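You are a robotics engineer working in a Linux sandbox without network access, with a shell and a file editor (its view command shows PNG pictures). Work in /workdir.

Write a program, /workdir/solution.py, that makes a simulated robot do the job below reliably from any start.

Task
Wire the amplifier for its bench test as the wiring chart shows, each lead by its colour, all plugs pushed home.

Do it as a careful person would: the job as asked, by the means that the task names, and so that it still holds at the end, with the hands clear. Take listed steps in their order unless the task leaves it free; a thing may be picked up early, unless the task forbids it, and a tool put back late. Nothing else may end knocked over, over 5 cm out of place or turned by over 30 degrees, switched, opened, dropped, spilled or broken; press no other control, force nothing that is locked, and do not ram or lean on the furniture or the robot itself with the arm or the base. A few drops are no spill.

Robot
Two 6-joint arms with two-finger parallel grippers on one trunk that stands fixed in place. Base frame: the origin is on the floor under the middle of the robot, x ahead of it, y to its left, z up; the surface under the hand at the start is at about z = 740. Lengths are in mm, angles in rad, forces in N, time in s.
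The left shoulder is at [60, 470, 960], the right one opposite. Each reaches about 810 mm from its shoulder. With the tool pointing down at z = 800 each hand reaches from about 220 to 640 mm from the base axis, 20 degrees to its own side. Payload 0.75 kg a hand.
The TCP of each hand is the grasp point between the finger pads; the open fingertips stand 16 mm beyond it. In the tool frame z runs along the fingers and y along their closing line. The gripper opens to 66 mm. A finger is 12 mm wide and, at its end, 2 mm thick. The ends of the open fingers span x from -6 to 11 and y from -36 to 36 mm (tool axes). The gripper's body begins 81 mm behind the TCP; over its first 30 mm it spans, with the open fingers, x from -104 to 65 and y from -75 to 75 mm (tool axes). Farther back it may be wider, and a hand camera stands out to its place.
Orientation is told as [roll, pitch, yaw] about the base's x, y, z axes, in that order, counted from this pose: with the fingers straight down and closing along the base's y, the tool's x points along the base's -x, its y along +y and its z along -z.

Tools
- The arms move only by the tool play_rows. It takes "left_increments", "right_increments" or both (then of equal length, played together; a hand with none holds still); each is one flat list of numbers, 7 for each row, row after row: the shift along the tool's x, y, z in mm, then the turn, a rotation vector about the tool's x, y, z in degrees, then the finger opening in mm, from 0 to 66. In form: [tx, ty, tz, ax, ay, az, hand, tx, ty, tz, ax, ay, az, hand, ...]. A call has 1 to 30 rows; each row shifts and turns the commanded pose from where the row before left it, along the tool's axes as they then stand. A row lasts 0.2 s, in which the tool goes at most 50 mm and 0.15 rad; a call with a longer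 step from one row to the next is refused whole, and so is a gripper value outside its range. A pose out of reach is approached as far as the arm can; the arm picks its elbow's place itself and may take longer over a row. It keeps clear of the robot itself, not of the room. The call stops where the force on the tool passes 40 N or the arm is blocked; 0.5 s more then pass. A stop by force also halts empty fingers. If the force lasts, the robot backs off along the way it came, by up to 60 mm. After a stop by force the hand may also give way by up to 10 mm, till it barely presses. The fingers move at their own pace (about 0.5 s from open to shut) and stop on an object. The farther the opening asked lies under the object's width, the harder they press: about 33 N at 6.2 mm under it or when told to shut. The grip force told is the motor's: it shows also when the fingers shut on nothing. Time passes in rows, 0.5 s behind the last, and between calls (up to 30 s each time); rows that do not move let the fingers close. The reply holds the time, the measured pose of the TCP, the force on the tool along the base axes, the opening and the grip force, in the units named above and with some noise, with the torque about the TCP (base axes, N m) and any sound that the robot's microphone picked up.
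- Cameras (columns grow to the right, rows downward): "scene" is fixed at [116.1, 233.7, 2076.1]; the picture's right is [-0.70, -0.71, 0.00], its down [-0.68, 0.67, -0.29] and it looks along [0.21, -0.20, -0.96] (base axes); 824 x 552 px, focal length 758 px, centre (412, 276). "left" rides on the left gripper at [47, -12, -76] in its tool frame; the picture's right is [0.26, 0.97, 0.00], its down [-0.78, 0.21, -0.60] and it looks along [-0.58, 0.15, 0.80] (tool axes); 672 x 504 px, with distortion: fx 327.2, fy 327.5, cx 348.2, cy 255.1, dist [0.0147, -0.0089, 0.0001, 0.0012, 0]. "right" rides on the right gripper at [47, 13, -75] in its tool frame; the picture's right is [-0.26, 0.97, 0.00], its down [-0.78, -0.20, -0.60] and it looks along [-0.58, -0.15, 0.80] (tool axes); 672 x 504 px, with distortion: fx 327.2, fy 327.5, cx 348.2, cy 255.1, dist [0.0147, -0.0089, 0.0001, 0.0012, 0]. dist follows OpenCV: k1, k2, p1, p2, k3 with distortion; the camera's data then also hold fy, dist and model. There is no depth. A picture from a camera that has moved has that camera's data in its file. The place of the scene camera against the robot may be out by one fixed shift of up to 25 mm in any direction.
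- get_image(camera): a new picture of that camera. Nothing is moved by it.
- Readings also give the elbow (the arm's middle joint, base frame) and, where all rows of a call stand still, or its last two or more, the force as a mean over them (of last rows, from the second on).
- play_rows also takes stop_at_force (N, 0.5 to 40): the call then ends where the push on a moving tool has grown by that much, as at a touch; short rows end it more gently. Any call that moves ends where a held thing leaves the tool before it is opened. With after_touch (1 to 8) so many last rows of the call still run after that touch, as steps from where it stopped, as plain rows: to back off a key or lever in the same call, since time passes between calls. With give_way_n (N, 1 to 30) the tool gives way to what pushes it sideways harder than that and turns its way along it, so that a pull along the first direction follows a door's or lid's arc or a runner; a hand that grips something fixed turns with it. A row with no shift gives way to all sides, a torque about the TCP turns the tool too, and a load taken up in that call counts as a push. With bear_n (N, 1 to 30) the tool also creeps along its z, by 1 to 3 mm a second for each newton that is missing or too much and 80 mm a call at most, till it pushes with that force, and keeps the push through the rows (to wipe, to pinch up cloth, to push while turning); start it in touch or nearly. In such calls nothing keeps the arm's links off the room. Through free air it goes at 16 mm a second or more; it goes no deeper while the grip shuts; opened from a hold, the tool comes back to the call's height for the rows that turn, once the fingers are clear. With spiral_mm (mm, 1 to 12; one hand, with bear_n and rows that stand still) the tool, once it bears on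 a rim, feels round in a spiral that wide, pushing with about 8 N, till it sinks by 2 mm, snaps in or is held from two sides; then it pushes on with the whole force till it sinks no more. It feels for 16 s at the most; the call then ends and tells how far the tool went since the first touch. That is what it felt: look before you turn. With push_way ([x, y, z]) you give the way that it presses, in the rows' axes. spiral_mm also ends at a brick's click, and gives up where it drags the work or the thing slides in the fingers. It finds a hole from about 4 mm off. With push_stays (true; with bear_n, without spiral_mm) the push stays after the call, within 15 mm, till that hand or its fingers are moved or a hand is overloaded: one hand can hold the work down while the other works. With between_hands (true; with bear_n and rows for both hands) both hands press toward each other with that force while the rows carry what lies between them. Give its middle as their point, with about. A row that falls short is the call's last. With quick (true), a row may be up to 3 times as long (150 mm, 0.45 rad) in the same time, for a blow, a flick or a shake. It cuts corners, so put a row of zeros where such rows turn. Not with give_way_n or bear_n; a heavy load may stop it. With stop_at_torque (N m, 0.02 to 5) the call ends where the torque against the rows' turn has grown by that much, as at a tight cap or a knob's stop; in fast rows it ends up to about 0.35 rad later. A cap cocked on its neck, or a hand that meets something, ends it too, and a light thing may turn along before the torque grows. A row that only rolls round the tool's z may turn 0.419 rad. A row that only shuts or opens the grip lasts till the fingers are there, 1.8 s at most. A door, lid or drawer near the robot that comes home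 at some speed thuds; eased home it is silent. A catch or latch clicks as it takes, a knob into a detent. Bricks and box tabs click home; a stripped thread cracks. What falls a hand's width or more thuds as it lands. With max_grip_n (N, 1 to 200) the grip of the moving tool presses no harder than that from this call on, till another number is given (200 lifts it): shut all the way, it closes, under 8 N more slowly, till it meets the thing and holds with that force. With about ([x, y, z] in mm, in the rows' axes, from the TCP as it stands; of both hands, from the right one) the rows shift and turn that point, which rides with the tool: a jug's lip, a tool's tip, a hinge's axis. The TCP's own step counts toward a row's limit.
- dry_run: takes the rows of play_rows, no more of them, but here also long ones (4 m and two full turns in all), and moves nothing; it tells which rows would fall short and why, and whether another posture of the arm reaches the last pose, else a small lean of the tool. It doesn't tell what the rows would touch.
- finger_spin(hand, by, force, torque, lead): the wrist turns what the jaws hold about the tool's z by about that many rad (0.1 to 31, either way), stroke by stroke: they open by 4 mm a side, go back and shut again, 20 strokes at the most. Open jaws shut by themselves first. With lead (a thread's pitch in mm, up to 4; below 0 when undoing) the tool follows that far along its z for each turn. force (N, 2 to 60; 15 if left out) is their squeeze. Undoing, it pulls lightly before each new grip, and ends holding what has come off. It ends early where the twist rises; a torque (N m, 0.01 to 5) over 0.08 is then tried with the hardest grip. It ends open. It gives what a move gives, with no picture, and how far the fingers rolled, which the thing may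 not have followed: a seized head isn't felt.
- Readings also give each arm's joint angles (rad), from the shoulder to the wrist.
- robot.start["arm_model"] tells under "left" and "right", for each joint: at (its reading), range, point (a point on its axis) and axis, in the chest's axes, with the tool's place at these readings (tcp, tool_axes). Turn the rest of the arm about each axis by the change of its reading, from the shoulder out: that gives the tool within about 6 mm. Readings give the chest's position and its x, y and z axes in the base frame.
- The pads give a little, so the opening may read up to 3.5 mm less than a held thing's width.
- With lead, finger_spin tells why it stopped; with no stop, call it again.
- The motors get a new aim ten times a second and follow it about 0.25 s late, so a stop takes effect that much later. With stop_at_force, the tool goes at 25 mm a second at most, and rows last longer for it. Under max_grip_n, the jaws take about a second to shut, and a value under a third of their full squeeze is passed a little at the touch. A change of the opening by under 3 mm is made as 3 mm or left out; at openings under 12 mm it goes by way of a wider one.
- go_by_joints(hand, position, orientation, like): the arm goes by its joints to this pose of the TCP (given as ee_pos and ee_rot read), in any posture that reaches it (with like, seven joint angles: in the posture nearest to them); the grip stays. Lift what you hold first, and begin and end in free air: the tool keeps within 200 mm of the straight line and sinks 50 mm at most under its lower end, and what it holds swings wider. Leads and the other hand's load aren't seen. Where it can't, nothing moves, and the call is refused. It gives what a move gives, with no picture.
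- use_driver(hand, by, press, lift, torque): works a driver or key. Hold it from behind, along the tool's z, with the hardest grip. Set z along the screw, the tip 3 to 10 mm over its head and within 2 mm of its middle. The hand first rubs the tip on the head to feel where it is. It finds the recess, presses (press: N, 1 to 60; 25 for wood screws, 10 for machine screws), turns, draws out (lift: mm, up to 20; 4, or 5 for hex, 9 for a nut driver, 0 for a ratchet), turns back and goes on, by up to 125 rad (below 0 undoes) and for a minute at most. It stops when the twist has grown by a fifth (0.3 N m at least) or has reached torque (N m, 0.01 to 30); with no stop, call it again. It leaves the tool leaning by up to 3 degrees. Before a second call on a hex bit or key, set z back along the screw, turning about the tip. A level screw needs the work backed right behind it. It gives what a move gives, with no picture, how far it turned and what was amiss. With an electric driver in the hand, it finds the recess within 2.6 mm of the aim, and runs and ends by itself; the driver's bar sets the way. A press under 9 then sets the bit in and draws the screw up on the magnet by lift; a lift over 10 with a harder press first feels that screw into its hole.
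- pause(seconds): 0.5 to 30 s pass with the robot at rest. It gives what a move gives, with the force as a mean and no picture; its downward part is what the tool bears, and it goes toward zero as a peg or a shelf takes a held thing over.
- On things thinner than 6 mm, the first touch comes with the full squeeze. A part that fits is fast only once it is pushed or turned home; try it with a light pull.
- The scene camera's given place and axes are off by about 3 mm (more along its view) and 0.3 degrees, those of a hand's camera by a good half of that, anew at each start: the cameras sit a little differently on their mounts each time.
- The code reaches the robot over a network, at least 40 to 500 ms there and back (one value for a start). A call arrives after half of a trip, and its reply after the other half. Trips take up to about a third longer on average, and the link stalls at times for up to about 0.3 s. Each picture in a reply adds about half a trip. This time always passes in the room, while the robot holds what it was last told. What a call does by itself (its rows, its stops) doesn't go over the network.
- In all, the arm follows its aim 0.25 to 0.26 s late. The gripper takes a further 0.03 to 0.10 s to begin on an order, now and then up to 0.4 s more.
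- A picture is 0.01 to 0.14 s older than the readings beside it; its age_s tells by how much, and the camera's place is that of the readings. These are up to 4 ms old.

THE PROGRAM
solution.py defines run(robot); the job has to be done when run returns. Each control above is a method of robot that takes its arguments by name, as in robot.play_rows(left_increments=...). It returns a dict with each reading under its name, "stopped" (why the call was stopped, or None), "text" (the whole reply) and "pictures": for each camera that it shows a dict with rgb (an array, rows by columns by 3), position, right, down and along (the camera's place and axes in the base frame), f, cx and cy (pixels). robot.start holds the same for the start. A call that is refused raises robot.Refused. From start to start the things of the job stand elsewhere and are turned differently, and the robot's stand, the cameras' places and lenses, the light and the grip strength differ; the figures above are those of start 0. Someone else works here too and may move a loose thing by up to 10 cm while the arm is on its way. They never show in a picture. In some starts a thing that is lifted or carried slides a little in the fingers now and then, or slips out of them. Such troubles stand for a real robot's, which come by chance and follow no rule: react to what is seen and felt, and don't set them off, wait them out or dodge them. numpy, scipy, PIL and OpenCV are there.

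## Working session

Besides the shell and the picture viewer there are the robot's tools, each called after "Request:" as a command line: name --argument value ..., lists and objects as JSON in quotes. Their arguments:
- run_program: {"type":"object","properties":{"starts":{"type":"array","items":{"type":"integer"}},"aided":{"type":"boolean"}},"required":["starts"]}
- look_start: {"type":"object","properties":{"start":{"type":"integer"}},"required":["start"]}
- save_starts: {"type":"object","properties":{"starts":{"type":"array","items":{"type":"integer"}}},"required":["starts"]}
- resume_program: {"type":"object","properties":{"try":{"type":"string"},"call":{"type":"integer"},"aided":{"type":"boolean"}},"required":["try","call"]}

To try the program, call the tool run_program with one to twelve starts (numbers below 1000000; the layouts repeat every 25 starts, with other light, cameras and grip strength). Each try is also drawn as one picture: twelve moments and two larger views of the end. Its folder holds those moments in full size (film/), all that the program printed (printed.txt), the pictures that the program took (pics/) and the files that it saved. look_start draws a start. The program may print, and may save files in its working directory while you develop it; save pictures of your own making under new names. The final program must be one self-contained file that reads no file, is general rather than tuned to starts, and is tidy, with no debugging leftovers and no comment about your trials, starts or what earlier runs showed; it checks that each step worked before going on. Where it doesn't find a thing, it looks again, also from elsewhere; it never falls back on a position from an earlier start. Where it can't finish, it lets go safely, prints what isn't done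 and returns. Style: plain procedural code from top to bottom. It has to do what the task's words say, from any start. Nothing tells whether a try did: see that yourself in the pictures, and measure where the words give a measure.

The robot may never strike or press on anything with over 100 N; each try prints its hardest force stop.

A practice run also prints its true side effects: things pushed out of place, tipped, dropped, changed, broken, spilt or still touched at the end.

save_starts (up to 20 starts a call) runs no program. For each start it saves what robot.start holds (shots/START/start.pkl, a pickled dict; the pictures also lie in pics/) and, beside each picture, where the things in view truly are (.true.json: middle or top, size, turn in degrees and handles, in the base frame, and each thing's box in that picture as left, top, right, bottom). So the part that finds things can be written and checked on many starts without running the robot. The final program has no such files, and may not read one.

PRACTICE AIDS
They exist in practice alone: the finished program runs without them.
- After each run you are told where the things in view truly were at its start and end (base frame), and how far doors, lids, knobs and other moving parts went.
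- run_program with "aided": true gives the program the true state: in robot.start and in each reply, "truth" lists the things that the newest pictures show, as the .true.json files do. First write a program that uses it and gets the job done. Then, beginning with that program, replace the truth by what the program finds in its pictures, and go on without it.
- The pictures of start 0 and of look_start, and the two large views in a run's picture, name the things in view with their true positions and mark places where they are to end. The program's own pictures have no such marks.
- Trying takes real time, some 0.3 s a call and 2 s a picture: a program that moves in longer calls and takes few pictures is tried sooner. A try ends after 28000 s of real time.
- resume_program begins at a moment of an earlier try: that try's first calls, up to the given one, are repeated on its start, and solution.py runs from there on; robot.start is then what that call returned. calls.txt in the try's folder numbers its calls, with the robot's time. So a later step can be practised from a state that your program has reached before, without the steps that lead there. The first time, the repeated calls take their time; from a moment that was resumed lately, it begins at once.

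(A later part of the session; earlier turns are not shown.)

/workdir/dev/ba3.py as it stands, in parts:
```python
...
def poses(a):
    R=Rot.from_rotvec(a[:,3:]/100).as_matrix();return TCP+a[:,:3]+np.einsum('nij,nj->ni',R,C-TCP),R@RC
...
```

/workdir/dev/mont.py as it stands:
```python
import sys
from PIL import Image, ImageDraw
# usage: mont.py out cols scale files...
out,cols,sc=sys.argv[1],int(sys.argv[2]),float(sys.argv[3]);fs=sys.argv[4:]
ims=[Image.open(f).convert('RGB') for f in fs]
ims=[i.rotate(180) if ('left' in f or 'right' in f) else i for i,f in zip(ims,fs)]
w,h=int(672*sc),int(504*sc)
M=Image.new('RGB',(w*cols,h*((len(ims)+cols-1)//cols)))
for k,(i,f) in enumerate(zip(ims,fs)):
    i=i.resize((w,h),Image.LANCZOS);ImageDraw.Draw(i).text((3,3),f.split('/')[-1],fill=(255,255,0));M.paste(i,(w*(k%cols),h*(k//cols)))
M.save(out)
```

View /workdir/v/a.png

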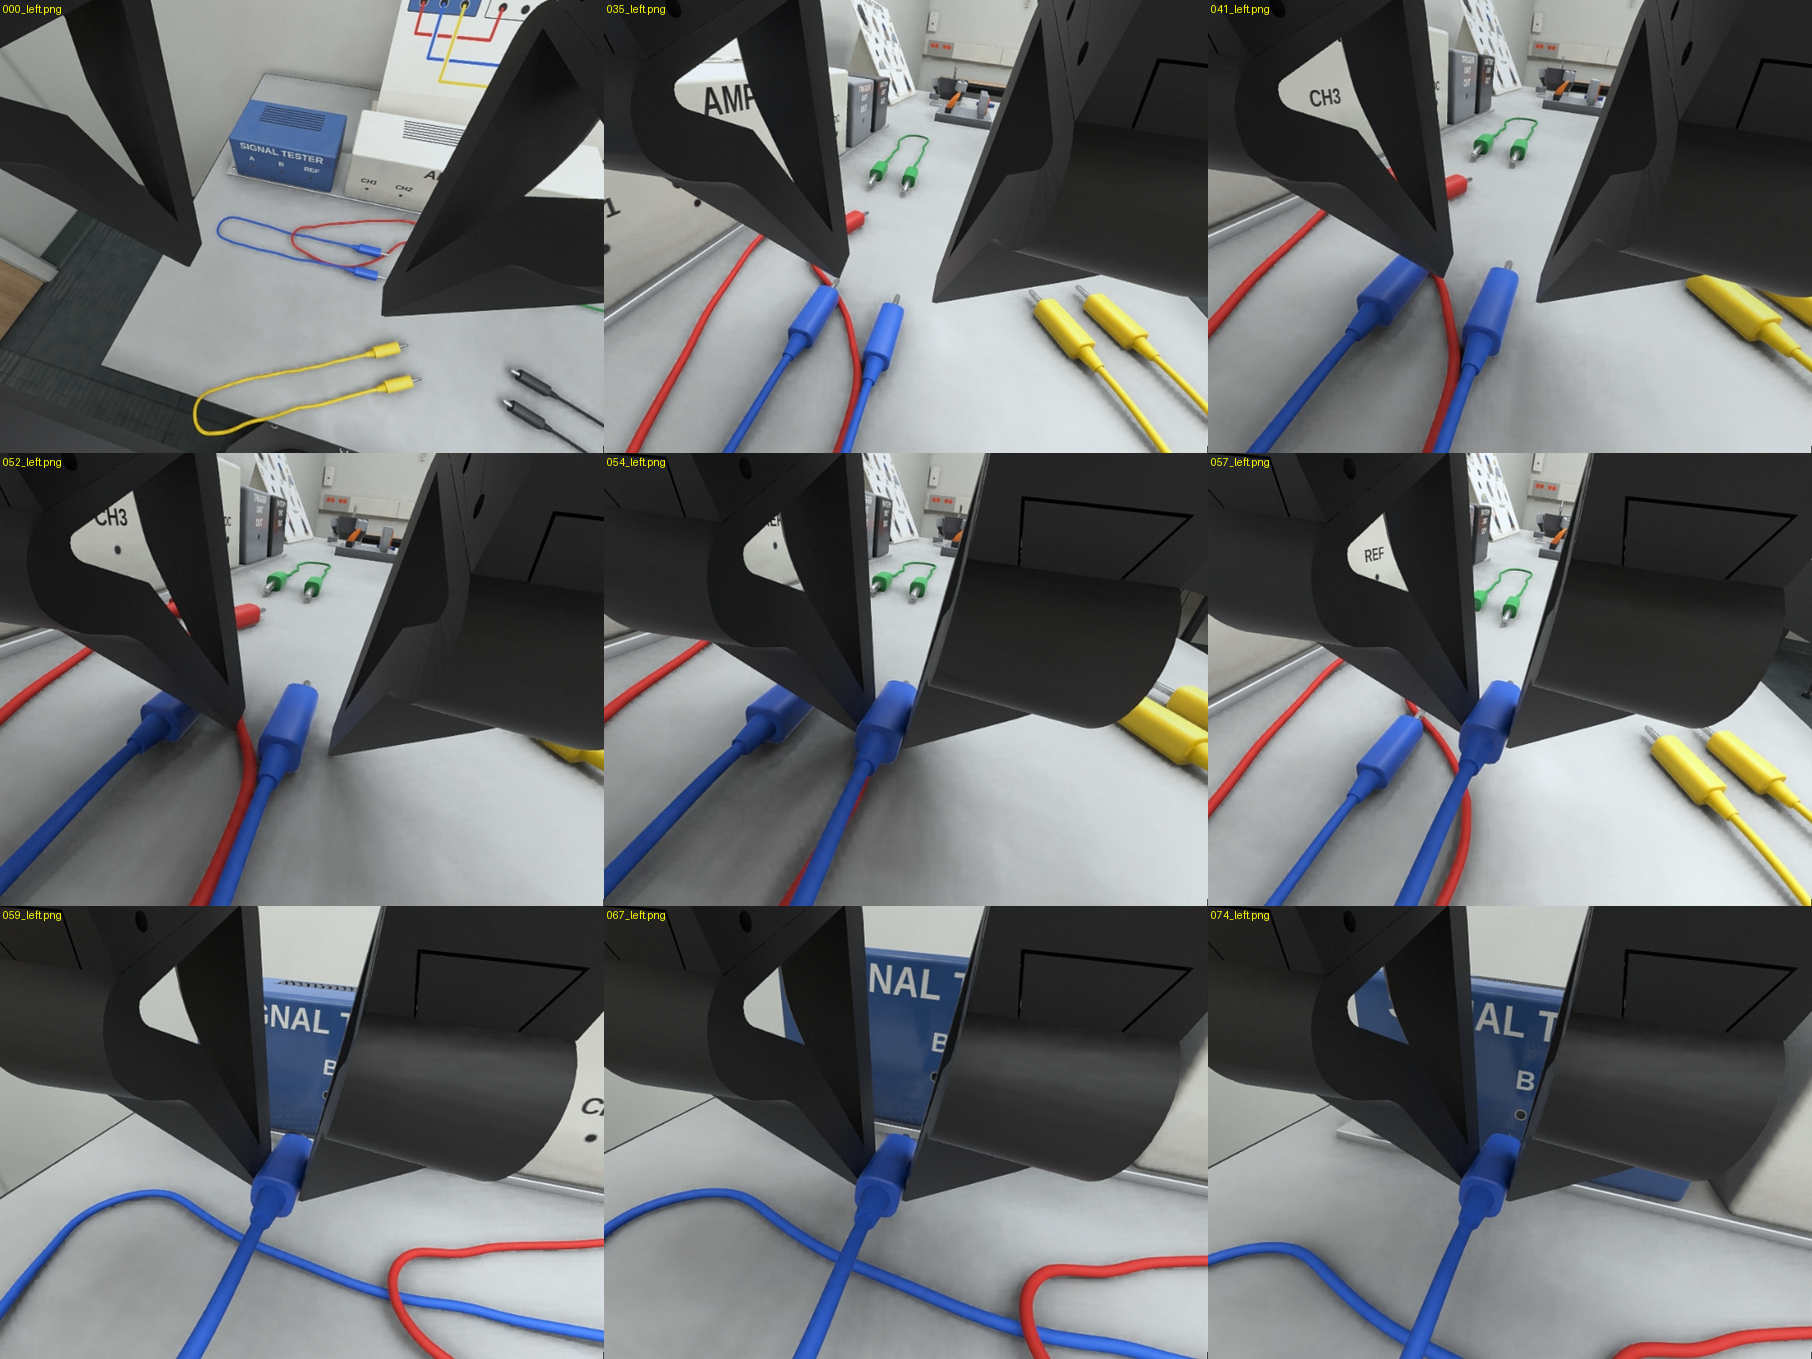

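```bash
cd /workdir; cat > dev/m1.py <<'EOF'
import numpy as np, pickle, time, cv2
from scipy.spatial.transform import Rotation
np.set_printoptions(precision=2,suppress=True,linewidth=220)
DOWN = np.diag([-1.0, 1.0, -1.0])
JOINTS = [0, 1, 3, 4, 5, 6]
STIFFNESS = np.array([190, 330, 385, 70, 140, 20.0]) * 1000
LOG=[]
def turn(v): return cv2.Rodrigues(np.asarray(v, float))[0]
def turn_vector(R): return Rotation.from_matrix(R).as_rotvec()
def pose(R, p):
    T = np.eye(4); T[:3, :3], T[:3, 3] = R, p
    return T
def inverse(T): return pose(T[:3, :3].T, -T[:3, :3].T @ T[:3, 3])
def hand_pose(p,tilt,yaw,roll=0):
    return pose(turn([0,0,np.radians(yaw)])@turn([np.radians(roll),0,0])@turn([0,-np.radians(tilt),0])@DOWN,p)
def difference(A,B): return np.r_[A[:3,3]-B[:3,3],turn_vector(A[:3,:3]@B[:3,:3].T)]
def chain(arm,q):
    T=np.eye(4);axes=[];points=[]
    for axis,point,angle in zip(arm['axes'],arm['points'],q-arm['at']):
        axes.append(T[:3,:3]@axis);points.append(T[:3,:3]@point+T[:3,3])
        R=turn(axis*angle);T=T@pose(R,point-R@point)
    return T@arm['tool'],np.array(axes),np.array(points)
def forward(arm,q): return chain(arm,q)[0]
def jacobian(arm,q):
    T,axes,points=chain(arm,q)
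    return np.vstack([np.cross(axes,T[:3,3]-points).T,axes.T])
def solve(arm,T,q):
    q=np.array(q,float)
    for i in range(40):
        d=np.linalg.solve(jacobian(arm,q),difference(T,forward(arm,q)));q+=d/max(1,np.abs(d).max()/.2)
        if np.abs(d).max()<1e-6:break
    return q
def read_pose(r,h): return pose(Rotation.from_euler('xyz',r[h+'_ee_rot']).as_matrix()@DOWN,r[h+'_ee_pos'])
def make_arm(robot,h):
    st=robot.start;m=st['arm_model'][h];c=np.array(st['chest position']);ax=np.array(m['axis'])[JOINTS]
    arm=dict(name=h,robot=robot,at=np.array(m['at'])[JOINTS],points=np.array(m['point'])[JOINTS]+c,axes=ax/np.linalg.norm(ax,axis=1)[:,None],
      range=np.array(m['range'])[JOINTS],
      tool=pose(Rotation.from_matrix(np.array(m['tool_axes']).T).as_matrix(),np.array(m['tcp'])+c),off=np.zeros(6),gap=66.,load=np.zeros(6),
      up=np.array([3,-4,1,2,3,2])*1e-3,down=np.array([-3,-35,-15,-2,-3,-2])*1e-3)
    note(arm,st);arm['aim']=read_pose(st,h);arm['qa']=arm['q'].copy();return arm
def note(arm,r,tag=''):
    h=arm['name'];arm['r']=r;qp=arm.get('q');arm['q']=solve(arm,read_pose(r,h),np.array(r[h+'_joint angles'])[JOINTS])
    if qp is not None:
        arm['qa']=solve(arm,arm['aim'],arm['q']);T=true_pose(arm)
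        extra=[l for l in r['text'].split('\n') if not l.startswith(('left_','right_','clock','chest')) and 'joints allow' not in l]
        print(f"{tag} t={r['clock']:.1f} p={T[:3,3]} q={arm['q']} lag={np.round((arm['qa']-arm['q'])*1e3,1)} F={r[h+'_contact_force']} gap={r[h+'_finger_gap']}",r['stopped'] or '',extra or '',file=OUT)
        LOG.append(dict(tag=tag,hand=h,r=r,q=arm['q'].copy(),qa=arm['qa'].copy(),qp=qp))
OUT=None
def true_pose(arm): return forward(arm,arm['q']+arm['off'])
def play(arm,poses,gap=None,hold=0,tag='',**kw):
    arm['gap']=arm['gap'] if gap is None else gap
    rows=[]
    for T in poses+[poses[-1]]*hold:
        d=inverse(arm['aim'])@T;rows.append([*d[:3,3],*np.degrees(turn_vector(d[:3,:3])),arm['gap']]);arm['aim']=T
    for i in range(0,len(rows),30):
        r=arm['robot'].play_rows(**{arm['name']+'_increments':[float(x) for w in rows[i:i+30] for x in w]},**kw)
    note(arm,r,tag);return r
def sync(arm,q):
    T=forward(arm,q);r=arm['robot'].go_by_joints(hand=arm['name'],position=T[:3,3].tolist(),orientation=Rotation.from_matrix(T[:3,:3]@DOWN).as_euler('xyz').tolist())
    arm['aim']=T;note(arm,r,'sync')
def joints_for(arm,T): return solve(arm,T,arm['q']+arm['off'])-arm['off']
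def drive(arm,path,gap=None,tag='',hold=1):
    last=arm['q'];lead=arm['qa']-arm['q'];way=np.zeros(6);aims=[]
    for q in path:
        way=np.where(np.abs(q-last)>3e-4,np.sign(q-last),way);last=q
        aims.append(forward(arm,q+np.where(way>0,arm['up'],np.where(way<0,arm['down'],lead))))
    r=play(arm,aims,gap=gap,hold=hold,tag=tag);lag=arm['qa']-arm['q'];g=np.array([.5,.8,.7,.3,.3,.3])
    arm['up']+=(way>0)*g*(lag-arm['up']);arm['down']+=(way<0)*g*(lag-arm['down'])
    LOG[-1]['way']=way;LOG[-1]['want']=path[-1]
    return r
def line(arm,goal,step=25):
    A=true_pose(arm);d=difference(goal,A);n=int(np.ceil(max(np.linalg.norm(d[:3])/step,np.linalg.norm(d[3:])/(step/280))))
    q=arm['q']+arm['off'];path=[]
    for s in np.arange(1,n+1)/n:
        q=solve(arm,pose(turn(d[3:]*s)@A[:3,:3],A[:3,3]+d[:3]*s),q);path.append(q-arm['off'])
    return path
def move(arm,goal,step=25,**kw):
    r=drive(arm,line(arm,goal,step),**kw);print('    err',difference(true_pose(arm),goal)*[1,1,1,57.3,57.3,57.3],file=OUT);return r
def snap(arm,tag='',other=None):
    r=arm['robot'].get_image(camera=arm['name']);LOG.append(dict(tag=tag,cam=arm['name'],r=r,last=arm['r'],q=arm['q'].copy(),other=None if other is None else other['q'].copy()));return r
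def save(): pickle.dump(LOG,open('log.pkl','wb'))
EOF
python - <<'EOF'
import json,pickle,numpy as np
t=json.load(open('/workdir/shots/1/pics/000_scene.true.json'));print(t)
s=pickle.load(open('/workdir/shots/1/start.pkl','rb'));print(s['arm_model'])
EOF
python dev/mont.py v/a.png 1 1.3 shots/1/pics/000_scene.png
```

```text
{'time_s': 0.0, 'things': [{'name': 'red lead', 'centre': [481.0, 22.0, 743.0], 'corners': [[491.0, -72.0, 746.0], [527.0, -84.0, 746.0], [467.0, 114.0, 745.0], [443.0, 105.0, 744.0]], 'top_z': 747.0, 'box': [304, 235, 364, 317]}, {'name': 'red plug', 'centre': [519.0, -109.0, 746.0], 'size': [13.0, 13.0, 56.0], 'yaw': -8.0, 'tilt': 90, 'foot_top_z': [740.0, 753.0], 'box': [359, 227, 384, 237]}, {'name': 'red plug', 'centre': [483.0, -97.0, 746.0], 'size': [13.0, 13.0, 56.0], 'yaw': 153.0, 'tilt': 90, 'foot_top_z': [740.0, 753.0], 'box': [364, 244, 389, 254]}, {'name': 'blue lead', 'centre': [447.0, 132.0, 743.0], 'corners': [[427.0, 22.0, 746.0], [465.0, 21.0, 746.0], [465.0, 230.0, 742.0], [435.0, 231.0, 742.0]], 'top_z': 747.0, 'box': [252, 287, 345, 356]}, {'name': 'blue plug', 'centre': [465.0, -5.0, 746.0], 'size': [13.0, 13.0, 56.0], 'yaw': 82.0, 'tilt': 90, 'foot_top_z': [740.0, 753.0], 'box': [334, 272, 357, 288]}, {'name': 'blue plug', 'centre': [427.0, -4.0, 746.0], 'size': [13.0, 13.0, 56.0], 'yaw': 9.0, 'tilt': 90, 'foot_top_z': [740.0, 753.0], 'box': [344, 287, 367, 303]}, {'name': 'yellow lead', 'centre': [253.0, 71.0, 742.0], 'corners': [[287.0, -37.0, 746.0], [321.0, -19.0, 746.0], [223.0, 162.0, 742.0], [194.0, 149.0, 741.0]], 'top_z': 747.0, 'box': [343, 332, 406, 432]}, {'name': 'yellow plug', 'centre': [333.0, -42.0, 746.0], 'size': [13.0, 13.0, 56.0], 'yaw': -161.0, 'tilt': 90, 'foot_top_z': [740.0, 753.0], 'box': [388, 308, 402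, 333]}, {'name': 'yellow plug', 'centre': [299.0, -60.0, 746.0], 'size': [13.0, 13.0, 56.0], 'yaw': -161.0, 'tilt': 90, 'foot_top_z': [740.0, 753.0], 'box': [404, 317, 418, 341]}, {'name': 'green lead', 'centre': [482.0, -362.0, 743.0], 'corners': [[470.0, -460.0, 742.0], [498.0, -458.0, 742.0], [496.0, -250.0, 747.0], [458.0, -252.0, 747.0]], 'top_z': 747.0, 'box': [432, 183, 461, 218]}, {'name': 'green plug', 'centre': [494.0, -216.0, 747.0], 'size': [15.0, 15.0, 72.0], 'yaw': 9.0, 'tilt': 90, 'foot_top_z': [740.0, 755.0], 'box': [406, 203, 433, 224]}, {'name': 'green plug', 'centre': [456.0, -218.0, 747.0], 'size': [15.0, 15.0, 72.0], 'yaw': 176.0, 'tilt': 90, 'foot_top_z': [740.0, 755.0], 'box': [417, 218, 444, 238]}, {'name': 'black lead', 'centre': [281.0, -332.0, 743.0], 'corners': [[261.0, -427.0, 742.0], [334.0, -233.0, 746.0], [298.0, -221.0, 746.0], [235.0, -419.0, 742.0]], 'top_z': 747.0, 'box': [469, 243, 567, 286]}, {'name': 'black plug', 'centre': [342.0, -210.0, 746.0], 'size': [13.0, 13.0, 52.0], 'yaw': -9.0, 'tilt': 90, 'foot_top_z': [740.0, 753.0], 'box': [446, 267, 470, 277]}, {'name': 'black plug', 'centre': [306.0, -198.0, 746.0], 'size': [13.0, 13.0, 52.0], 'yaw': 151.0, 'tilt': 90, 'foot_top_z': [740.0, 753.0], 'box': [452, 284, 475, 293]}, {'name': 'wiring chart', 'centre': [760.0, -176.0, 891.0], 'size': [420.0, 163.0, 302.0], 'yaw': -87.0, 'tilt': 0, 'foot_top_z': [740.0, 1042.0], 'box': [190, 0, 432, 203]}]}
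{'left': {'at': [1.07163, 0.41452, 0.0, 0.98908, 0.00175, 1.75109, 1.06919], 'range': [[-3.05433, 3.05433], [-1.81514, 1.22173], [0.0, 0.0], [0.03491, 3.10669], [-3.05433, 3.05433], [-1.8326, 2.19911], [-3.05433, 3.05433]], 'point': [[60.0, 470.0, -48.0], [60.0, 470.0, 0.0], [60.0, 470.0, 0.0], [143.9, 316.0, 250.6], [238.3, 142.9, 283.9], [285.5, 56.3, 300.5], [284.7, 57.4, 195.8]], 'axis': [[0.0, 0.0, -1.0], [0.878, 0.4787, 0.0], [0.0, 0.0, 0.0], [0.878, 0.4787, 0.0], [-0.472, 0.8658, -0.1664], [0.8781, 0.4784, -0.0017], [0.0077, -0.0107, 0.9999]], 'slides': [False, False, False, False, False, False, False], 'tcp': [284.1, 58.5, 100.8], 'tool_axes': [[-1.0, 0.002, 0.007], [0.002, 0.9999, 0.0107], [-0.0069, 0.0107, -0.9999]]}, 'right': {'at': [0.70215, 0.10263, 0.0, 1.49173, -0.00122, 1.55963, 0.70058], 'range': [[-3.05433, 3.05433], [-1.81514, 1.22173], [0.0, 0.0], [0.03491, 3.10669], [-3.05433, 3.05433], [-1.8326, 2.19911], [-3.05433, 3.05433]], 'point': [[60.0, -470.0, -48.1], [60.0, -470.0, 0.0], [60.0, -470.0, 0.0], [128.7, -411.9, 292.3], [281.3, -282.8, 287.6], [357.6, -218.2, 285.3], [356.7, -219.1, 180.5]], 'axis': [[0.0, 0.0, 1.0], [-0.6459, 0.7634, 0.0], [0.0, 0.0, 0.0], [-0.6459, 0.7634, 0.0], [0.7632, 0.6457, -0.0235], [-0.6459, 0.7634, -0.0012], [-0.0087, -0.0089, -0.9999]], 'slides': [False, False, False, False, False, False, False], 'tcp': [356.0, -220.0, 85.6], 'tool_axes': [[-1.0, -0.0008, 0.0079], [-0.0009, 1.0, -0.0089], [-0.0079, -0.0089, -0.9999]]}}
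```

View /workdir/shots/1/pics/000_scene.png

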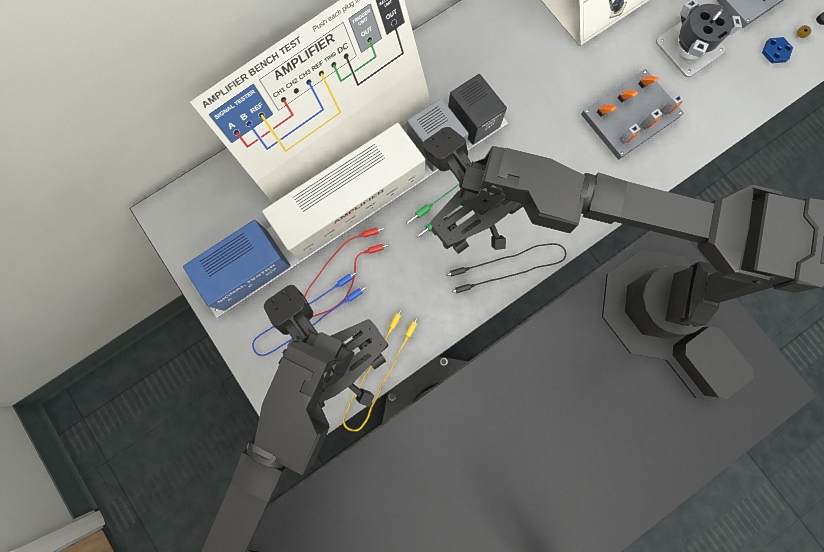

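```bash
cd /workdir; cat > dev/e8.py <<'EOF'
def run(robot):
    L=make_arm(robot,'left');R=make_arm(robot,'right')
    L['off']=np.radians([-1.61,-.575,-.14,4.06,1.99,.41]);R['off']=np.radians([-0.3,-.9,0.5,1.73,-0.49,-2.1])
    for a in (L,R): sync(a,a['q'])
    move(L,hand_pose([330,150,1075],5,-80),tag='up');move(L,hand_pose([330,150,1075],5,-80),tag='up')
    move(R,hand_pose([320,-120,950],60,70),tag='r')
    H=hand_pose([330,150,880],90,90)
    for spin,gaps in ((0,(66,26,12)),(45,(26,)),(90,(66,26,12)),(135,(26,)),(45,()),(-45,(26,)),(-90,(26,)),(-135,(26,))):
        T=H@pose(turn([0,0,np.radians(spin)]),[0,0,0]);move(R,T,tag=f'spin{spin}')
        for g in gaps:
            move(R,T,gap=g,hold=3,tag='g');snap(L,f'grip {spin} {g}',R)
    move(R,H);move(R,hand_pose([320,-200,950],30,70),tag='r',gap=40)
    for name,arm,c,yaw in (('green',R,[456,-218,747],90),('black',R,[342,-210,746],71),('yellow',L,[333,-42,746],-62)):
        if name=='yellow': move(R,hand_pose([300,-400,950],20,20))
        for tilt,dy,h,fw in ((10,0,90,30),(0,0,35,32),(0,-40,35,32),(0,-80,35,32),(15,-80,35,20),(25,0,30,0)):
            y=np.radians(yaw+(dy if arm is R else -dy));p=np.array(c)+[np.cos(y)*fw,np.sin(y)*fw,h]
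            if name=='green' and dy==-80: p[0]-=20;tilt+=10
            T=hand_pose(p,tilt,np.degrees(y));move(arm,T,gap=40,tag=name);move(arm,T,tag=name);snap(arm,name)
        move(arm,hand_pose(np.array(c)+[-30,0,130],15,yaw))
    save()
EOF
cat dev/m1.py dev/e8.py > solution.py
cat > dev/fake.py <<'EOF'
import pickle,sys,numpy as np
src=open('solution.py').read();exec(src)
class Fake:
    def __init__(s,n):
        s.start=pickle.load(open(f'shots/{n}/start.pkl','rb'));s.r=dict(s.start);s.r['text']='';s.r['stopped']=None;s.T={h:read_pose(s.r,h) for h in ('left','right')}
        s.A={h:make_arm(s,h) for h in s.T}
    def put(s,h):
        s.r=dict(s.r);a=s.A[h];a['q']=solve(a,s.T[h],a['q']);assert np.abs(difference(forward(a,a['q']),s.T[h])).max()<.01,'reach'
        if ((a['q']<a['range'][:,0])|(a['q']>a['range'][:,1])).any():print('RANGE',a['q'])
        s.r[h+'_ee_pos']=s.T[h][:3,3];s.r[h+'_ee_rot']=Rotation.from_matrix(s.T[h][:3,:3]@DOWN).as_euler('xyz');s.r[h+'_joint angles']=np.insert(a['q'],2,0)
    def play_rows(s,**k):
        for h in s.T:
            for w in np.reshape(k.get(h+'_increments',[]),(-1,7)):
                assert np.linalg.norm(w[:3])<50 and np.linalg.norm(w[3:6])<8.59,w
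                s.T[h]=s.T[h]@pose(turn(np.radians(w[3:6])),w[:3]);s.put(h)
        return s.r
    def go_by_joints(s,hand,position,orientation,**k):
        s.T[hand]=pose(Rotation.from_euler('xyz',orientation).as_matrix()@DOWN,position);s.put(hand);return s.r
    def get_image(s,camera): return s.start
def save():pass
run(Fake(int(sys.argv[1])))
EOF
python dev/fake.py 1 2>&1 | grep -v err | cut -c1-110 | tail -80
```

```text
g t=0.0 p=[330. 150. 880.] q=[ 1.    0.97  1.35  2.36  0.91 -4.93] lag=[-0. -0. -0. -0.  0.  0.] F=[-0.1, -1.1
RANGE [ 1.    0.97  1.35  2.36  0.91 -4.85]
RANGE [ 1.    0.97  1.35  2.36  0.91 -4.76]
RANGE [ 1.01  0.97  1.35  2.36  0.91 -4.67]
RANGE [ 1.01  0.97  1.35  2.36  0.91 -4.59]
RANGE [ 1.01  0.97  1.35  2.36  0.91 -4.5 ]
RANGE [ 1.01  0.97  1.35  2.36  0.91 -4.41]
RANGE [ 1.01  0.97  1.35  2.36  0.91 -4.32]
RANGE [ 1.01  0.97  1.35  2.36  0.91 -4.24]
RANGE [ 1.01  0.97  1.35  2.36  0.91 -4.15]
RANGE [ 1.01  0.97  1.35  2.36  0.91 -4.06]
RANGE [ 1.01  0.97  1.35  2.36  0.91 -3.97]
RANGE [ 1.01  0.97  1.35  2.36  0.91 -3.89]
RANGE [ 1.01  0.97  1.35  2.36  0.91 -3.8 ]
RANGE [ 1.01  0.97  1.35  2.36  0.91 -3.71]
RANGE [ 1.01  0.97  1.35  2.35  0.91 -3.63]
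RANGE [ 1.01  0.97  1.35  2.35  0.91 -3.54]
RANGE [ 1.01  0.97  1.35  2.35  0.91 -3.45]
RANGE [ 1.01  0.97  1.35  2.35  0.91 -3.36]
RANGE [ 1.01  0.97  1.35  2.35  0.91 -3.28]
RANGE [ 1.01  0.97  1.35  2.35  0.91 -3.19]
RANGE [ 1.01  0.97  1.35  2.35  0.91 -3.1 ]
 t=0.0 p=[330. 150. 880.] q=[ 1.01  0.97  1.35  2.35  0.91 -2.58] lag=[-0. -0.  0. -0.  0.  0.] F=[-0.1, -1.1,
r t=0.0 p=[ 320.08 -200.15  962.88] q=[ 0.67 -0.14  2.18  0.41  0.68 -0.81] lag=[-0. -0. -0. -0.  0. -0.] F=[-
green t=0.0 p=[ 457.33 -187.36  838.25] q=[ 0.56  0.57  1.53  0.15  0.97 -1.07] lag=[-0. -0. -0. -0.  0. -0.] 
green t=0.0 p=[ 456.14 -187.85  837.02] q=[ 0.56  0.57  1.54  0.15  0.97 -1.07] lag=[-0. -0. -0. -0.  0. -0.] 
green t=0.0 p=[ 456.17 -185.5   782.34] q=[ 0.63  0.72  1.46 -0.03  0.98 -0.91] lag=[-0. -0. -0. -0.  0. -0.] 
green t=0.0 p=[ 456.11 -185.91  782.  ] q=[ 0.63  0.72  1.46 -0.03  0.98 -0.91] lag=[-0. -0. -0. -0.  0. -0.] 
green t=0.0 p=[ 476.66 -193.45  782.1 ] q=[ 0.59  0.76  1.38 -0.03  1.02 -0.25] lag=[-0. -0. -0. -0.  0. -0.] 
green t=0.0 p=[ 476.57 -193.49  782.  ] q=[ 0.59  0.76  1.38 -0.03  1.02 -0.25] lag=[-0. -0. -0. -0.  0. -0.] 
green t=0.0 p=[ 468.54 -211.56  785.4 ] q=[ 0.6   0.62  1.65 -0.14  0.72  0.53] lag=[-0. -0. -0.  0.  0. -0.] 
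green t=0.0 p=[ 467.49 -212.47  781.99] q=[ 0.6   0.63  1.65 -0.14  0.72  0.53] lag=[-0. -0. -0.  0.  0. -0.] 
green t=0.0 p=[ 455.88 -214.24  782.68] q=[ 0.66  0.53  1.91 -0.6   0.38  1.02] lag=[-0. -0. -0.  0.  0. -0.] 
green t=0.0 p=[ 455.69 -214.55  781.99] q=[ 0.66  0.53  1.91 -0.6   0.38  1.02] lag=[-0. -0. -0.  0.  0. -0.] 
green t=0.0 p=[ 456.03 -218.    777.02] q=[ 0.41  0.62  1.75  0.61  0.71 -1.62] lag=[-0. -0. -0. -0.  0.  0.] 
green t=0.0 p=[ 456. -218.  777.] q=[ 0.41  0.62  1.75  0.61  0.71 -1.62] lag=[-0. -0. -0. -0.  0.  0.] F=[-0.
 t=0.0 p=[ 426.   -217.96  877.13] q=[ 0.51  0.36  1.74  0.26  0.94 -1.19] lag=[-0. -0. -0. -0.  0. -0.] F=[-0
black t=0.0 p=[ 351.8  -181.6   836.01] q=[ 0.74  0.33  1.95  0.1   0.73 -0.55] lag=[-0. -0. -0. -0.  0. -0.] 
black t=0.0 p=[ 351.77 -181.63  836.  ] q=[ 0.74  0.33  1.95  0.1   0.73 -0.55] lag=[-0. -0. -0.  0.  0. -0.] 
black t=0.0 p=[ 352.41 -179.74  781.  ] q=[ 0.79  0.53  1.83 -0.03  0.8  -0.42] lag=[-0. -0. -0. -0.  0. -0.] 
black t=0.0 p=[ 352.42 -179.74  781.  ] q=[ 0.79  0.53  1.83 -0.03  0.8  -0.42] lag=[-0. -0. -0. -0.  0. -0.] 
black t=0.0 p=[ 369.43 -193.52  781.  ] q=[ 0.73  0.54  1.82 -0.03  0.8   0.22] lag=[-0. -0. -0. -0.  0. -0.] 
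black t=0.0 p=[ 369.43 -193.52  781.  ] q=[ 0.73  0.54  1.82 -0.03  0.8   0.22] lag=[-0. -0.  0. -0.  0. -0.] 
black t=0.0 p=[ 373.64 -214.98  781.02] q=[ 0.69  0.51  1.87 -0.03  0.78  0.87] lag=[-0. -0. -0. -0.  0. -0.] 
black t=0.0 p=[ 373.61 -215.01  781.  ] q=[ 0.69  0.51  1.87 -0.03  0.78  0.87] lag=[-0. -0. -0. -0.  0. -0.] 
black t=0.0 p=[ 361.76 -213.1   781.01] q=[ 0.82  0.44  2.04 -0.44  0.57  1.34] lag=[-0. -0. -0.  0.  0. -0.] 
black t=0.0 p=[ 361.75 -213.13  781.  ] q=[ 0.82  0.44  2.04 -0.44  0.57  1.34] lag=[-0. -0. -0.  0.  0. -0.] 
black t=0.0 p=[ 342.   -209.99  776.01] q=[ 0.62  0.39  2.25  1.    0.3  -1.55] lag=[-0.  0. -0. -0.  0.  0.] 
black t=0.0 p=[ 342. -210.  776.] q=[ 0.62  0.39  2.25  1.    0.3  -1.55] lag=[-0. -0. -0. -0.  0.  0.] F=[-0.
 t=0.0 p=[ 312. -210.  876.] q=[ 0.74  0.09  2.16  0.17  0.69 -0.61] lag=[-0. -0. -0.  0.  0. -0.] F=[-0.1, -1
 t=0.0 p=[ 300. -400.  950.] q=[ 0.26 -0.5   2.46  0.01  0.85 -0.08] lag=[-0.  0. -0.  0.  0. -0.] F=[-0.1, -1
yellow t=0.0 p=[346.88 -69.5  837.9 ] q=[ 1.11  0.97  0.78 -0.07  1.2  -0.01] lag=[ 0. -0.  0. -0.  0.  0.] F=
yellow t=0.0 p=[347.83 -68.5  836.07] q=[ 1.11  0.97  0.78 -0.07  1.19 -0.01] lag=[ 0.  0. -0. -0.  0. -0.] F=
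RANGE [ 1.11  1.28  0.35 -0.07  1.5   0.  ]
RANGE [ 1.11  1.28  0.35 -0.07  1.5   0.  ]
yellow t=0.0 p=[343.75 -62.79 781.13] q=[ 1.11  1.28  0.35 -0.07  1.5   0.  ] lag=[ 0. -0.  0. -0.  0.  0.] F=
RANGE [ 1.11  1.28  0.35 -0.07  1.49 -0.01]
RANGE [ 1.11  1.28  0.35 -0.07  1.49 -0.01]
yellow t=0.0 p=[344.4  -62.91 780.72] q=[ 1.11  1.28  0.35 -0.07  1.49 -0.01] lag=[ 0.  0. -0. -0.  0. -0.] F=
RANGE [ 1.1   1.28  0.34 -0.07  1.5   0.07]
RANGE [ 1.1   1.28  0.33 -0.07  1.5   0.16]
RANGE [ 1.1   1.29  0.33 -0.07  1.51  0.24]
RANGE [ 1.09  1.29  0.32 -0.07  1.51  0.32]
RANGE [ 1.09  1.3   0.31 -0.07  1.52  0.41]
RANGE [ 1.08  1.3   0.29 -0.07  1.52  0.49]
RANGE [ 1.08  1.31  0.28 -0.07  1.53  0.57]
RANGE [ 1.07  1.32  0.26 -0.07  1.54  0.66]
RANGE [ 1.07  1.32  0.26 -0.07  1.54  0.66]
yellow t=0.0 p=[362.8  -53.77 781.12] q=[ 1.07  1.32  0.26 -0.07  1.54  0.66] lag=[ 0. -0.  0. -0. -0.  0.] F=
RANGE [ 1.08  1.32  0.26 -0.07  1.54  0.65]
RANGE [ 1.08  1.32  0.26 -0.07  1.54  0.65]
yellow t=0.0 p=[362.57 -54.26 780.97] q=[ 1.08  1.32  0.26 -0.07  1.54  0.65] lag=[ 0. -0.  0. -0. -0.  0.] F=
RANGE [ 1.07  1.25  0.38 -0.07  1.48  0.74]
yellow t=0.0 p=[364.24 -33.23 785.1 ] q=[ 1.05  1.1   0.7  -0.07  1.32  1.33] lag=[ 0. -0.  0. -0. -0.  0.] F=
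yellow t=0.0 p=[363.36 -31.99 781.  ] q=[ 1.06  1.1   0.7  -0.07  1.32  1.33] lag=[ 0.  0. -0. -0.  0.  0.] F=
yellow t=0.0 p=[352.18 -36.15 781.85] q=[ 1.16  1.05  0.83 -0.34  1.22  1.52] lag=[ 0.  0. -0. -0.  0.  0.] F=
yellow t=0.0 p=[351.87 -35.77 780.97] q=[ 1.16  1.05  0.83 -0.34  1.22  1.52] lag=[ 0. -0.  0. -0.  0.  0.] F=
yellow t=0.0 p=[333.06 -42.1  776.19] q=[ 1.11  0.79  1.42 -0.07  0.48 -0.01] lag=[ 0. -0.  0. -0.  0.  0.] F=
yellow t=0.0 p=[333.01 -41.92 775.97] q=[ 1.11  0.79  1.42 -0.07  0.48 -0.01] lag=[ 0. -0. -0.  0.  0. -0.] F=
 t=0.0 p=[303.   -41.99 876.06] q=[ 1.16  0.66  1.23 -0.09  0.96  0.05] lag=[ 0. -0.  0. -0.  0. -0.] F=[-0.7,
```

```bash
cd /workdir; sed -i 's/(135,(26,)),(45,()),(-45,(26,)),(-90,(26,)),(-135,(26,)))/(135,(26,)),(180,(26,)),(225,(26,)),(270,(26,12)),(140,()))/; s/if name==.green. and dy==-80: p\[0\]-=20;tilt+=10/if name=="green" and dy==-80: p[0]-=20;tilt+=10\n            if name=="yellow": tilt=max(tilt,12)/' dev/e8.py; cat dev/m1.py dev/e8.py > solution.py; python dev/fake.py 1 2>&1 | grep -v err | cut -c1-110 | grep -v "^g\|black"
```

```text
sync t=0.0 p=[ 279.76   64.56 1066.74] q=[1.07 0.41 0.99 0.   1.75 1.07] lag=[-0.  0. -0. -0.  0. -0.] F=[-0.7
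sync t=0.0 p=[ 352.32 -217.86 1049.24] q=[ 0.7   0.1   1.49 -0.    1.56  0.7 ] lag=[-0. -0.  0.  0. -0. -0.] F
up t=0.0 p=[ 328.11  153.43 1089.34] q=[ 0.87  0.13  1.33 -0.02  1.55 -0.56] lag=[-0. -0.  0. -0.  0. -0.] F=[
up t=0.0 p=[ 330.31  148.35 1081.34] q=[ 0.88  0.16  1.31 -0.03  1.55 -0.55] lag=[-0. -0.  0. -0. -0. -0.] F=[
r t=0.0 p=[ 320.63 -120.61  951.8 ] q=[ 0.75  0.01  2.33  1.98  0.46 -2.26] lag=[ 0. -0.  0. -0. -0.  0.] F=[-
spin0 t=0.0 p=[329.31 153.4  886.58] q=[ 1.01  0.97  1.34  2.35  0.92 -2.58] lag=[ 0. -0.  0.  0.  0.  0.] F=[
spin45 t=0.0 p=[329.76 150.   880.1 ] q=[ 1.01  0.97  1.35  2.35  0.92 -1.79] lag=[-0. -0.  0.  0.  0. -0.] F=
spin90 t=0.0 p=[330. 150. 880.] q=[ 1.    0.97  1.35  2.35  0.91 -1.01] lag=[-0. -0.  0.  0.  0. -0.] F=[-0.1,
spin135 t=0.0 p=[330. 150. 880.] q=[ 1.    0.97  1.35  2.35  0.92 -0.22] lag=[-0. -0.  0. -0.  0.  0.] F=[-0.1
spin180 t=0.0 p=[330. 150. 880.] q=[1.   0.97 1.35 2.35 0.91 0.56] lag=[-0. -0.  0. -0.  0.  0.] F=[-0.1, -1.1
spin225 t=0.0 p=[330. 150. 880.] q=[1.   0.97 1.35 2.36 0.91 1.35] lag=[ 0. -0.  0.  0.  0. -0.] F=[-0.1, -1.1
spin270 t=0.0 p=[330. 150. 880.] q=[1.01 0.97 1.35 2.36 0.91 2.13] lag=[ 0. -0.  0.  0.  0. -0.] F=[-0.1, -1.1
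spin140 t=0.0 p=[330. 150. 880.] q=[ 1.    0.97  1.35  2.35  0.92 -0.13] lag=[ 0. -0.  0. -0. -0.  0.] F=[-0.1
 t=0.0 p=[330. 150. 880.] q=[ 1.01  0.97  1.35  2.35  0.91 -2.58] lag=[ 0. -0.  0. -0. -0.  0.] F=[-0.1, -1.1,
r t=0.0 p=[ 320.08 -200.15  962.88] q=[ 0.67 -0.14  2.18  0.41  0.68 -0.81] lag=[-0. -0. -0. -0.  0.  0.] F=[-
 t=0.0 p=[ 426.   -217.96  877.13] q=[ 0.51  0.36  1.74  0.26  0.94 -1.19] lag=[-0. -0. -0. -0.  0.  0.] F=[-0
 t=0.0 p=[ 312. -210.  876.] q=[ 0.74  0.09  2.16  0.17  0.69 -0.61] lag=[-0. -0. -0. -0.  0. -0.] F=[-0.1, -1
 t=0.0 p=[ 300. -400.  950.] q=[ 0.26 -0.5   2.46  0.01  0.85 -0.08] lag=[-0.  0. -0.  0.  0. -0.] F=[-0.1, -1
yellow t=0.0 p=[346.9  -69.54 837.91] q=[ 1.11  0.93  0.85 -0.07  1.12 -0.01] lag=[-0.  0. -0.  0.  0. -0.] F=
yellow t=0.0 p=[347.83 -68.49 836.08] q=[ 1.11  0.93  0.86 -0.07  1.12 -0.01] lag=[-0.  0. -0.  0.  0. -0.] F=
yellow t=0.0 p=[347.89 -70.63 781.05] q=[ 1.11  1.02  0.88 -0.07  1.01 -0.01] lag=[-0. -0.  0.  0. -0. -0.] F=
yellow t=0.0 p=[348.14 -69.86 780.94] q=[ 1.11  1.02  0.88 -0.07  1.01 -0.01] lag=[-0.  0. -0.  0.  0. -0.] F=
yellow t=0.0 p=[362.68 -54.21 781.42] q=[ 1.12  1.03  0.86 -0.22  1.08  0.76] lag=[-0.  0.  0.  0. -0. -0.] F=
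yellow t=0.0 p=[362.83 -54.1  781.  ] q=[ 1.12  1.03  0.86 -0.22  1.08  0.76] lag=[-0.  0. -0. -0.  0. -0.] F=
yellow t=0.0 p=[363.6  -31.99 781.14] q=[ 1.12  1.06  0.8  -0.29  1.24  1.46] lag=[-0.  0. -0.  0. -0.  0.] F=
yellow t=0.0 p=[363.41 -32.28 780.98] q=[ 1.12  1.06  0.8  -0.29  1.23  1.46] lag=[-0.  0. -0. -0.  0. -0.] F=
yellow t=0.0 p=[352.54 -37.07 785.09] q=[ 1.16  1.04  0.83 -0.34  1.22  1.52] lag=[-0.  0.  0. -0. -0. -0.] F=
yellow t=0.0 p=[351.93 -35.75 780.98] q=[ 1.16  1.05  0.83 -0.34  1.22  1.52] lag=[ 0.  0. -0.  0.  0. -0.] F=
yellow t=0.0 p=[333.18 -42.27 776.84] q=[ 1.11  0.78  1.42 -0.07  0.48 -0.01] lag=[-0. -0.  0.  0. -0. -0.] F=
yellow t=0.0 p=[332.97 -41.94 775.97] q=[ 1.11  0.79  1.42 -0.07  0.48 -0.01] lag=[-0. -0.  0. -0. -0. -0.] F=
 t=0.0 p=[302.99 -42.02 876.19] q=[ 1.16  0.66  1.23 -0.09  0.96  0.05] lag=[-0.  0. -0. -0.  0. -0.] F=[-0.7,
```

Request:
run_program --starts '[1]'

```text
start 1: the program ran to its end; ended at 143 s after 97 calls; force stops 0; side effects: none; picture: runs/011_start1/film.png
truly, at the start (base frame, mm): red lead middle [481.0, 22.0, 743.0]; red plug middle [519.0, -109.0, 746.0], turned -8.0 degrees; red plug middle [483.0, -97.0, 746.0], turned 153.0 degrees; blue lead middle [447.0, 132.0, 743.0]; blue plug middle [465.0, -5.0, 746.0], turned 82.0 degrees; blue plug middle [427.0, -4.0, 746.0], turned 9.0 degrees; yellow lead middle [253.0, 71.0, 742.0]; yellow plug middle [333.0, -42.0, 746.0], turned -161.0 degrees; yellow plug middle [299.0, -60.0, 746.0], turned -161.0 degrees; green lead middle [482.0, -362.0, 743.0]; green plug middle [494.0, -216.0, 747.0], turned 9.0 degrees; green plug middle [456.0, -218.0, 747.0], turned 176.0 degrees; black lead middle [281.0, -332.0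, 743.0]; black plug middle [342.0, -210.0, 746.0], turned -9.0 degrees; black plug middle [306.0, -198.0, 746.0], turned 151.0 degrees; wiring chart middle [760.0, -176.0, 891.0], turned -87.0 degrees
truly, at the end (base frame, mm): red lead middle [481.0, 22.0, 743.0]; red plug middle [519.0, -109.0, 746.0], turned -8.0 degrees; red plug middle [483.0, -97.0, 746.0], turned 153.0 degrees; blue lead middle [447.0, 132.0, 743.0]; blue plug middle [465.0, -5.0, 746.0], turned 82.0 degrees; blue plug middle [427.0, -4.0, 746.0], turned 9.0 degrees; yellow lead middle [253.0, 71.0, 742.0]; yellow plug middle [333.0, -42.0, 746.0], turned -161.0 degrees; yellow plug middle [299.0, -60.0, 746.0], turned -161.0 degrees; green lead middle [482.0, -362.0, 743.0]; green plug middle [494.0, -217.0, 747.0], turned 9.0 degrees; green plug middle [456.0, -218.0, 747.0], turned 29.0 degrees; black lead middle [281.0, -332.0, 743.0]; black plug middle [342.0, -210.0, 746.0], turned -9.0 degrees; black plug middle [306.0, -198.0, 746.0], turned 151.0 degrees; finger link middle [368.0, -685.0, 778.0], turned 90.0 degrees
g=[  1.3   3.7 -31.3   4.1   4.8   2. ] F=[-6.3, 13.4, 1.6] gap=40.0  
    err [-1.2   2.64 -0.66  0.51 -0.15 -0.18]
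yellow t=122.8 p=[349.05 -69.34 835.99] q=[ 1.11  0.94  0.84 -0.07  1.12 -0.01] lag=[ -2.   -4.7 -13.4   4.   -0.6   0.3] F=[-6.6, 11.5, 2.2] gap=40.0  
    err [ 1.97 -0.85 -0.01 -0.04 -0.16  0.15]
yellow t=124.5 p=[348.16 -70.13 778.94] q=[ 1.11  1.03  0.87 -0.07  1.02 -0.01] lag=[  4.  -11.7  14.   -3.1 -13.2   0.8] F=[1.6, -2.4, 3.9] gap=40.0  
    err [ 0.13  0.13 -2.06  0.18  0.38  0.03]
yellow t=125.6 p=[347.16 -68.33 775.11] q=[ 1.11  1.03  0.88 -0.07  1.01 -0.01] lag=[  3.6 -45.3  11.7  -1.7 -10.5   2.4] F=[5.2, -10.4, -3.2] gap=40.0  
    err [-0.86  1.92 -5.89  0.57  0.37  0.03]
yellow t=128.3 p=[363.61 -55.35 783.1 ] q=[ 1.12  1.03  0.85 -0.22  1.08  0.76] lag=[  3.   -9.  -12.9   1.8   3.3   3. ] F=[-8.3, 16.3, 2.4] gap=40.0  
    err [ 0.94 -1.36  2.1  -0.25 -0.3  -0.13]
yellow t=129.3 p=[360.14 -48.48 774.72] q=[ 1.12  1.03  0.88 -0.22  1.07  0.76] lag=[ -2.3  -6.6 -13.8   1.2   6.5  -1.4] F=[2.3, -4.7, 2.7] gap=40.0  
    err [-2.53  5.51 -6.28  0.92  0.5   0.19]
yellow t=132.0 p=[362.44 -32.15 781.34] q=[ 1.13  1.06  0.8  -0.28  1.24  1.47] lag=[ -3.6  -6.1 -15.   -1.9   1.6  -0.9] F=[-8.0, 17.6, 1.5] gap=40.0  
    err [-0.99 -0.04  0.34  0.02  0.12  0.11]
yellow t=133.1 p=[363.8  -33.21 781.29] q=[ 1.13  1.06  0.79 -0.29  1.23  1.47] lag=[ -3.5  -8.1 -10.4  -0.1  -7.4  -3. ] F=[-4.6, 8.9, 3.2] gap=40.0  
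    err [ 0.37 -1.09  0.29 -0.2  -0.13  0.05]
yellow t=134.4 p=[350.85 -36.22 777.6 ] q=[ 1.16  1.05  0.83 -0.34  1.22  1.52] lag=[  3.9 -48.5  -6.1  -9.   -3.4   5.4] F=[9.9, -20.0, -4.9] gap=40.0  
    err [-1.17 -0.4  -3.4  -0.11  0.48 -0.15]
yellow t=135.4 p=[351.37 -36.21 780.49] q=[ 1.16  1.05  0.83 -0.34  1.22  1.52] lag=[  2.5 -46.7  -9.5  -3.5   7.2   3.2] F=[7.6, -17.5, -5.3] gap=40.0  
    err [-0.65 -0.39 -0.51 -0.08  0.01 -0.18]
yellow t=139.8 p=[334.58 -44.09 775.84] q=[ 1.11  0.79  1.41 -0.07  0.47 -0.01] lag=[ -3.  -52.5   2.6   3.6  -4.   -5.5] F=[5.7, -13.1, -6.1] gap=40.0  
    err [ 1.58 -2.09 -0.16 -0.28 -0.19  0.12]
yellow t=140.8 p=[333.44 -42.45 776.67] q=[ 1.11  0.79  1.42 -0.07  0.48 -0.01] lag=[ -2.8 -51.7   3.7   2.    0.9  -5.9] F=[5.6, -12.0, -6.6] gap=40.0  
    err [ 0.44 -0.45  0.67 -0.02  0.05  0.16]
 t=142.9 p=[302.93 -41.67 876.36] q=[ 1.16  0.66  1.24 -0.09  0.96  0.05] lag=[  2.2 -48.5 -16.6  -0.    7.5   0.3] F=[0.9, 0.4, -5.5] gap=40.0  
    err [-0.07  0.33  0.36 -0.07 -0.18  0.01]
```

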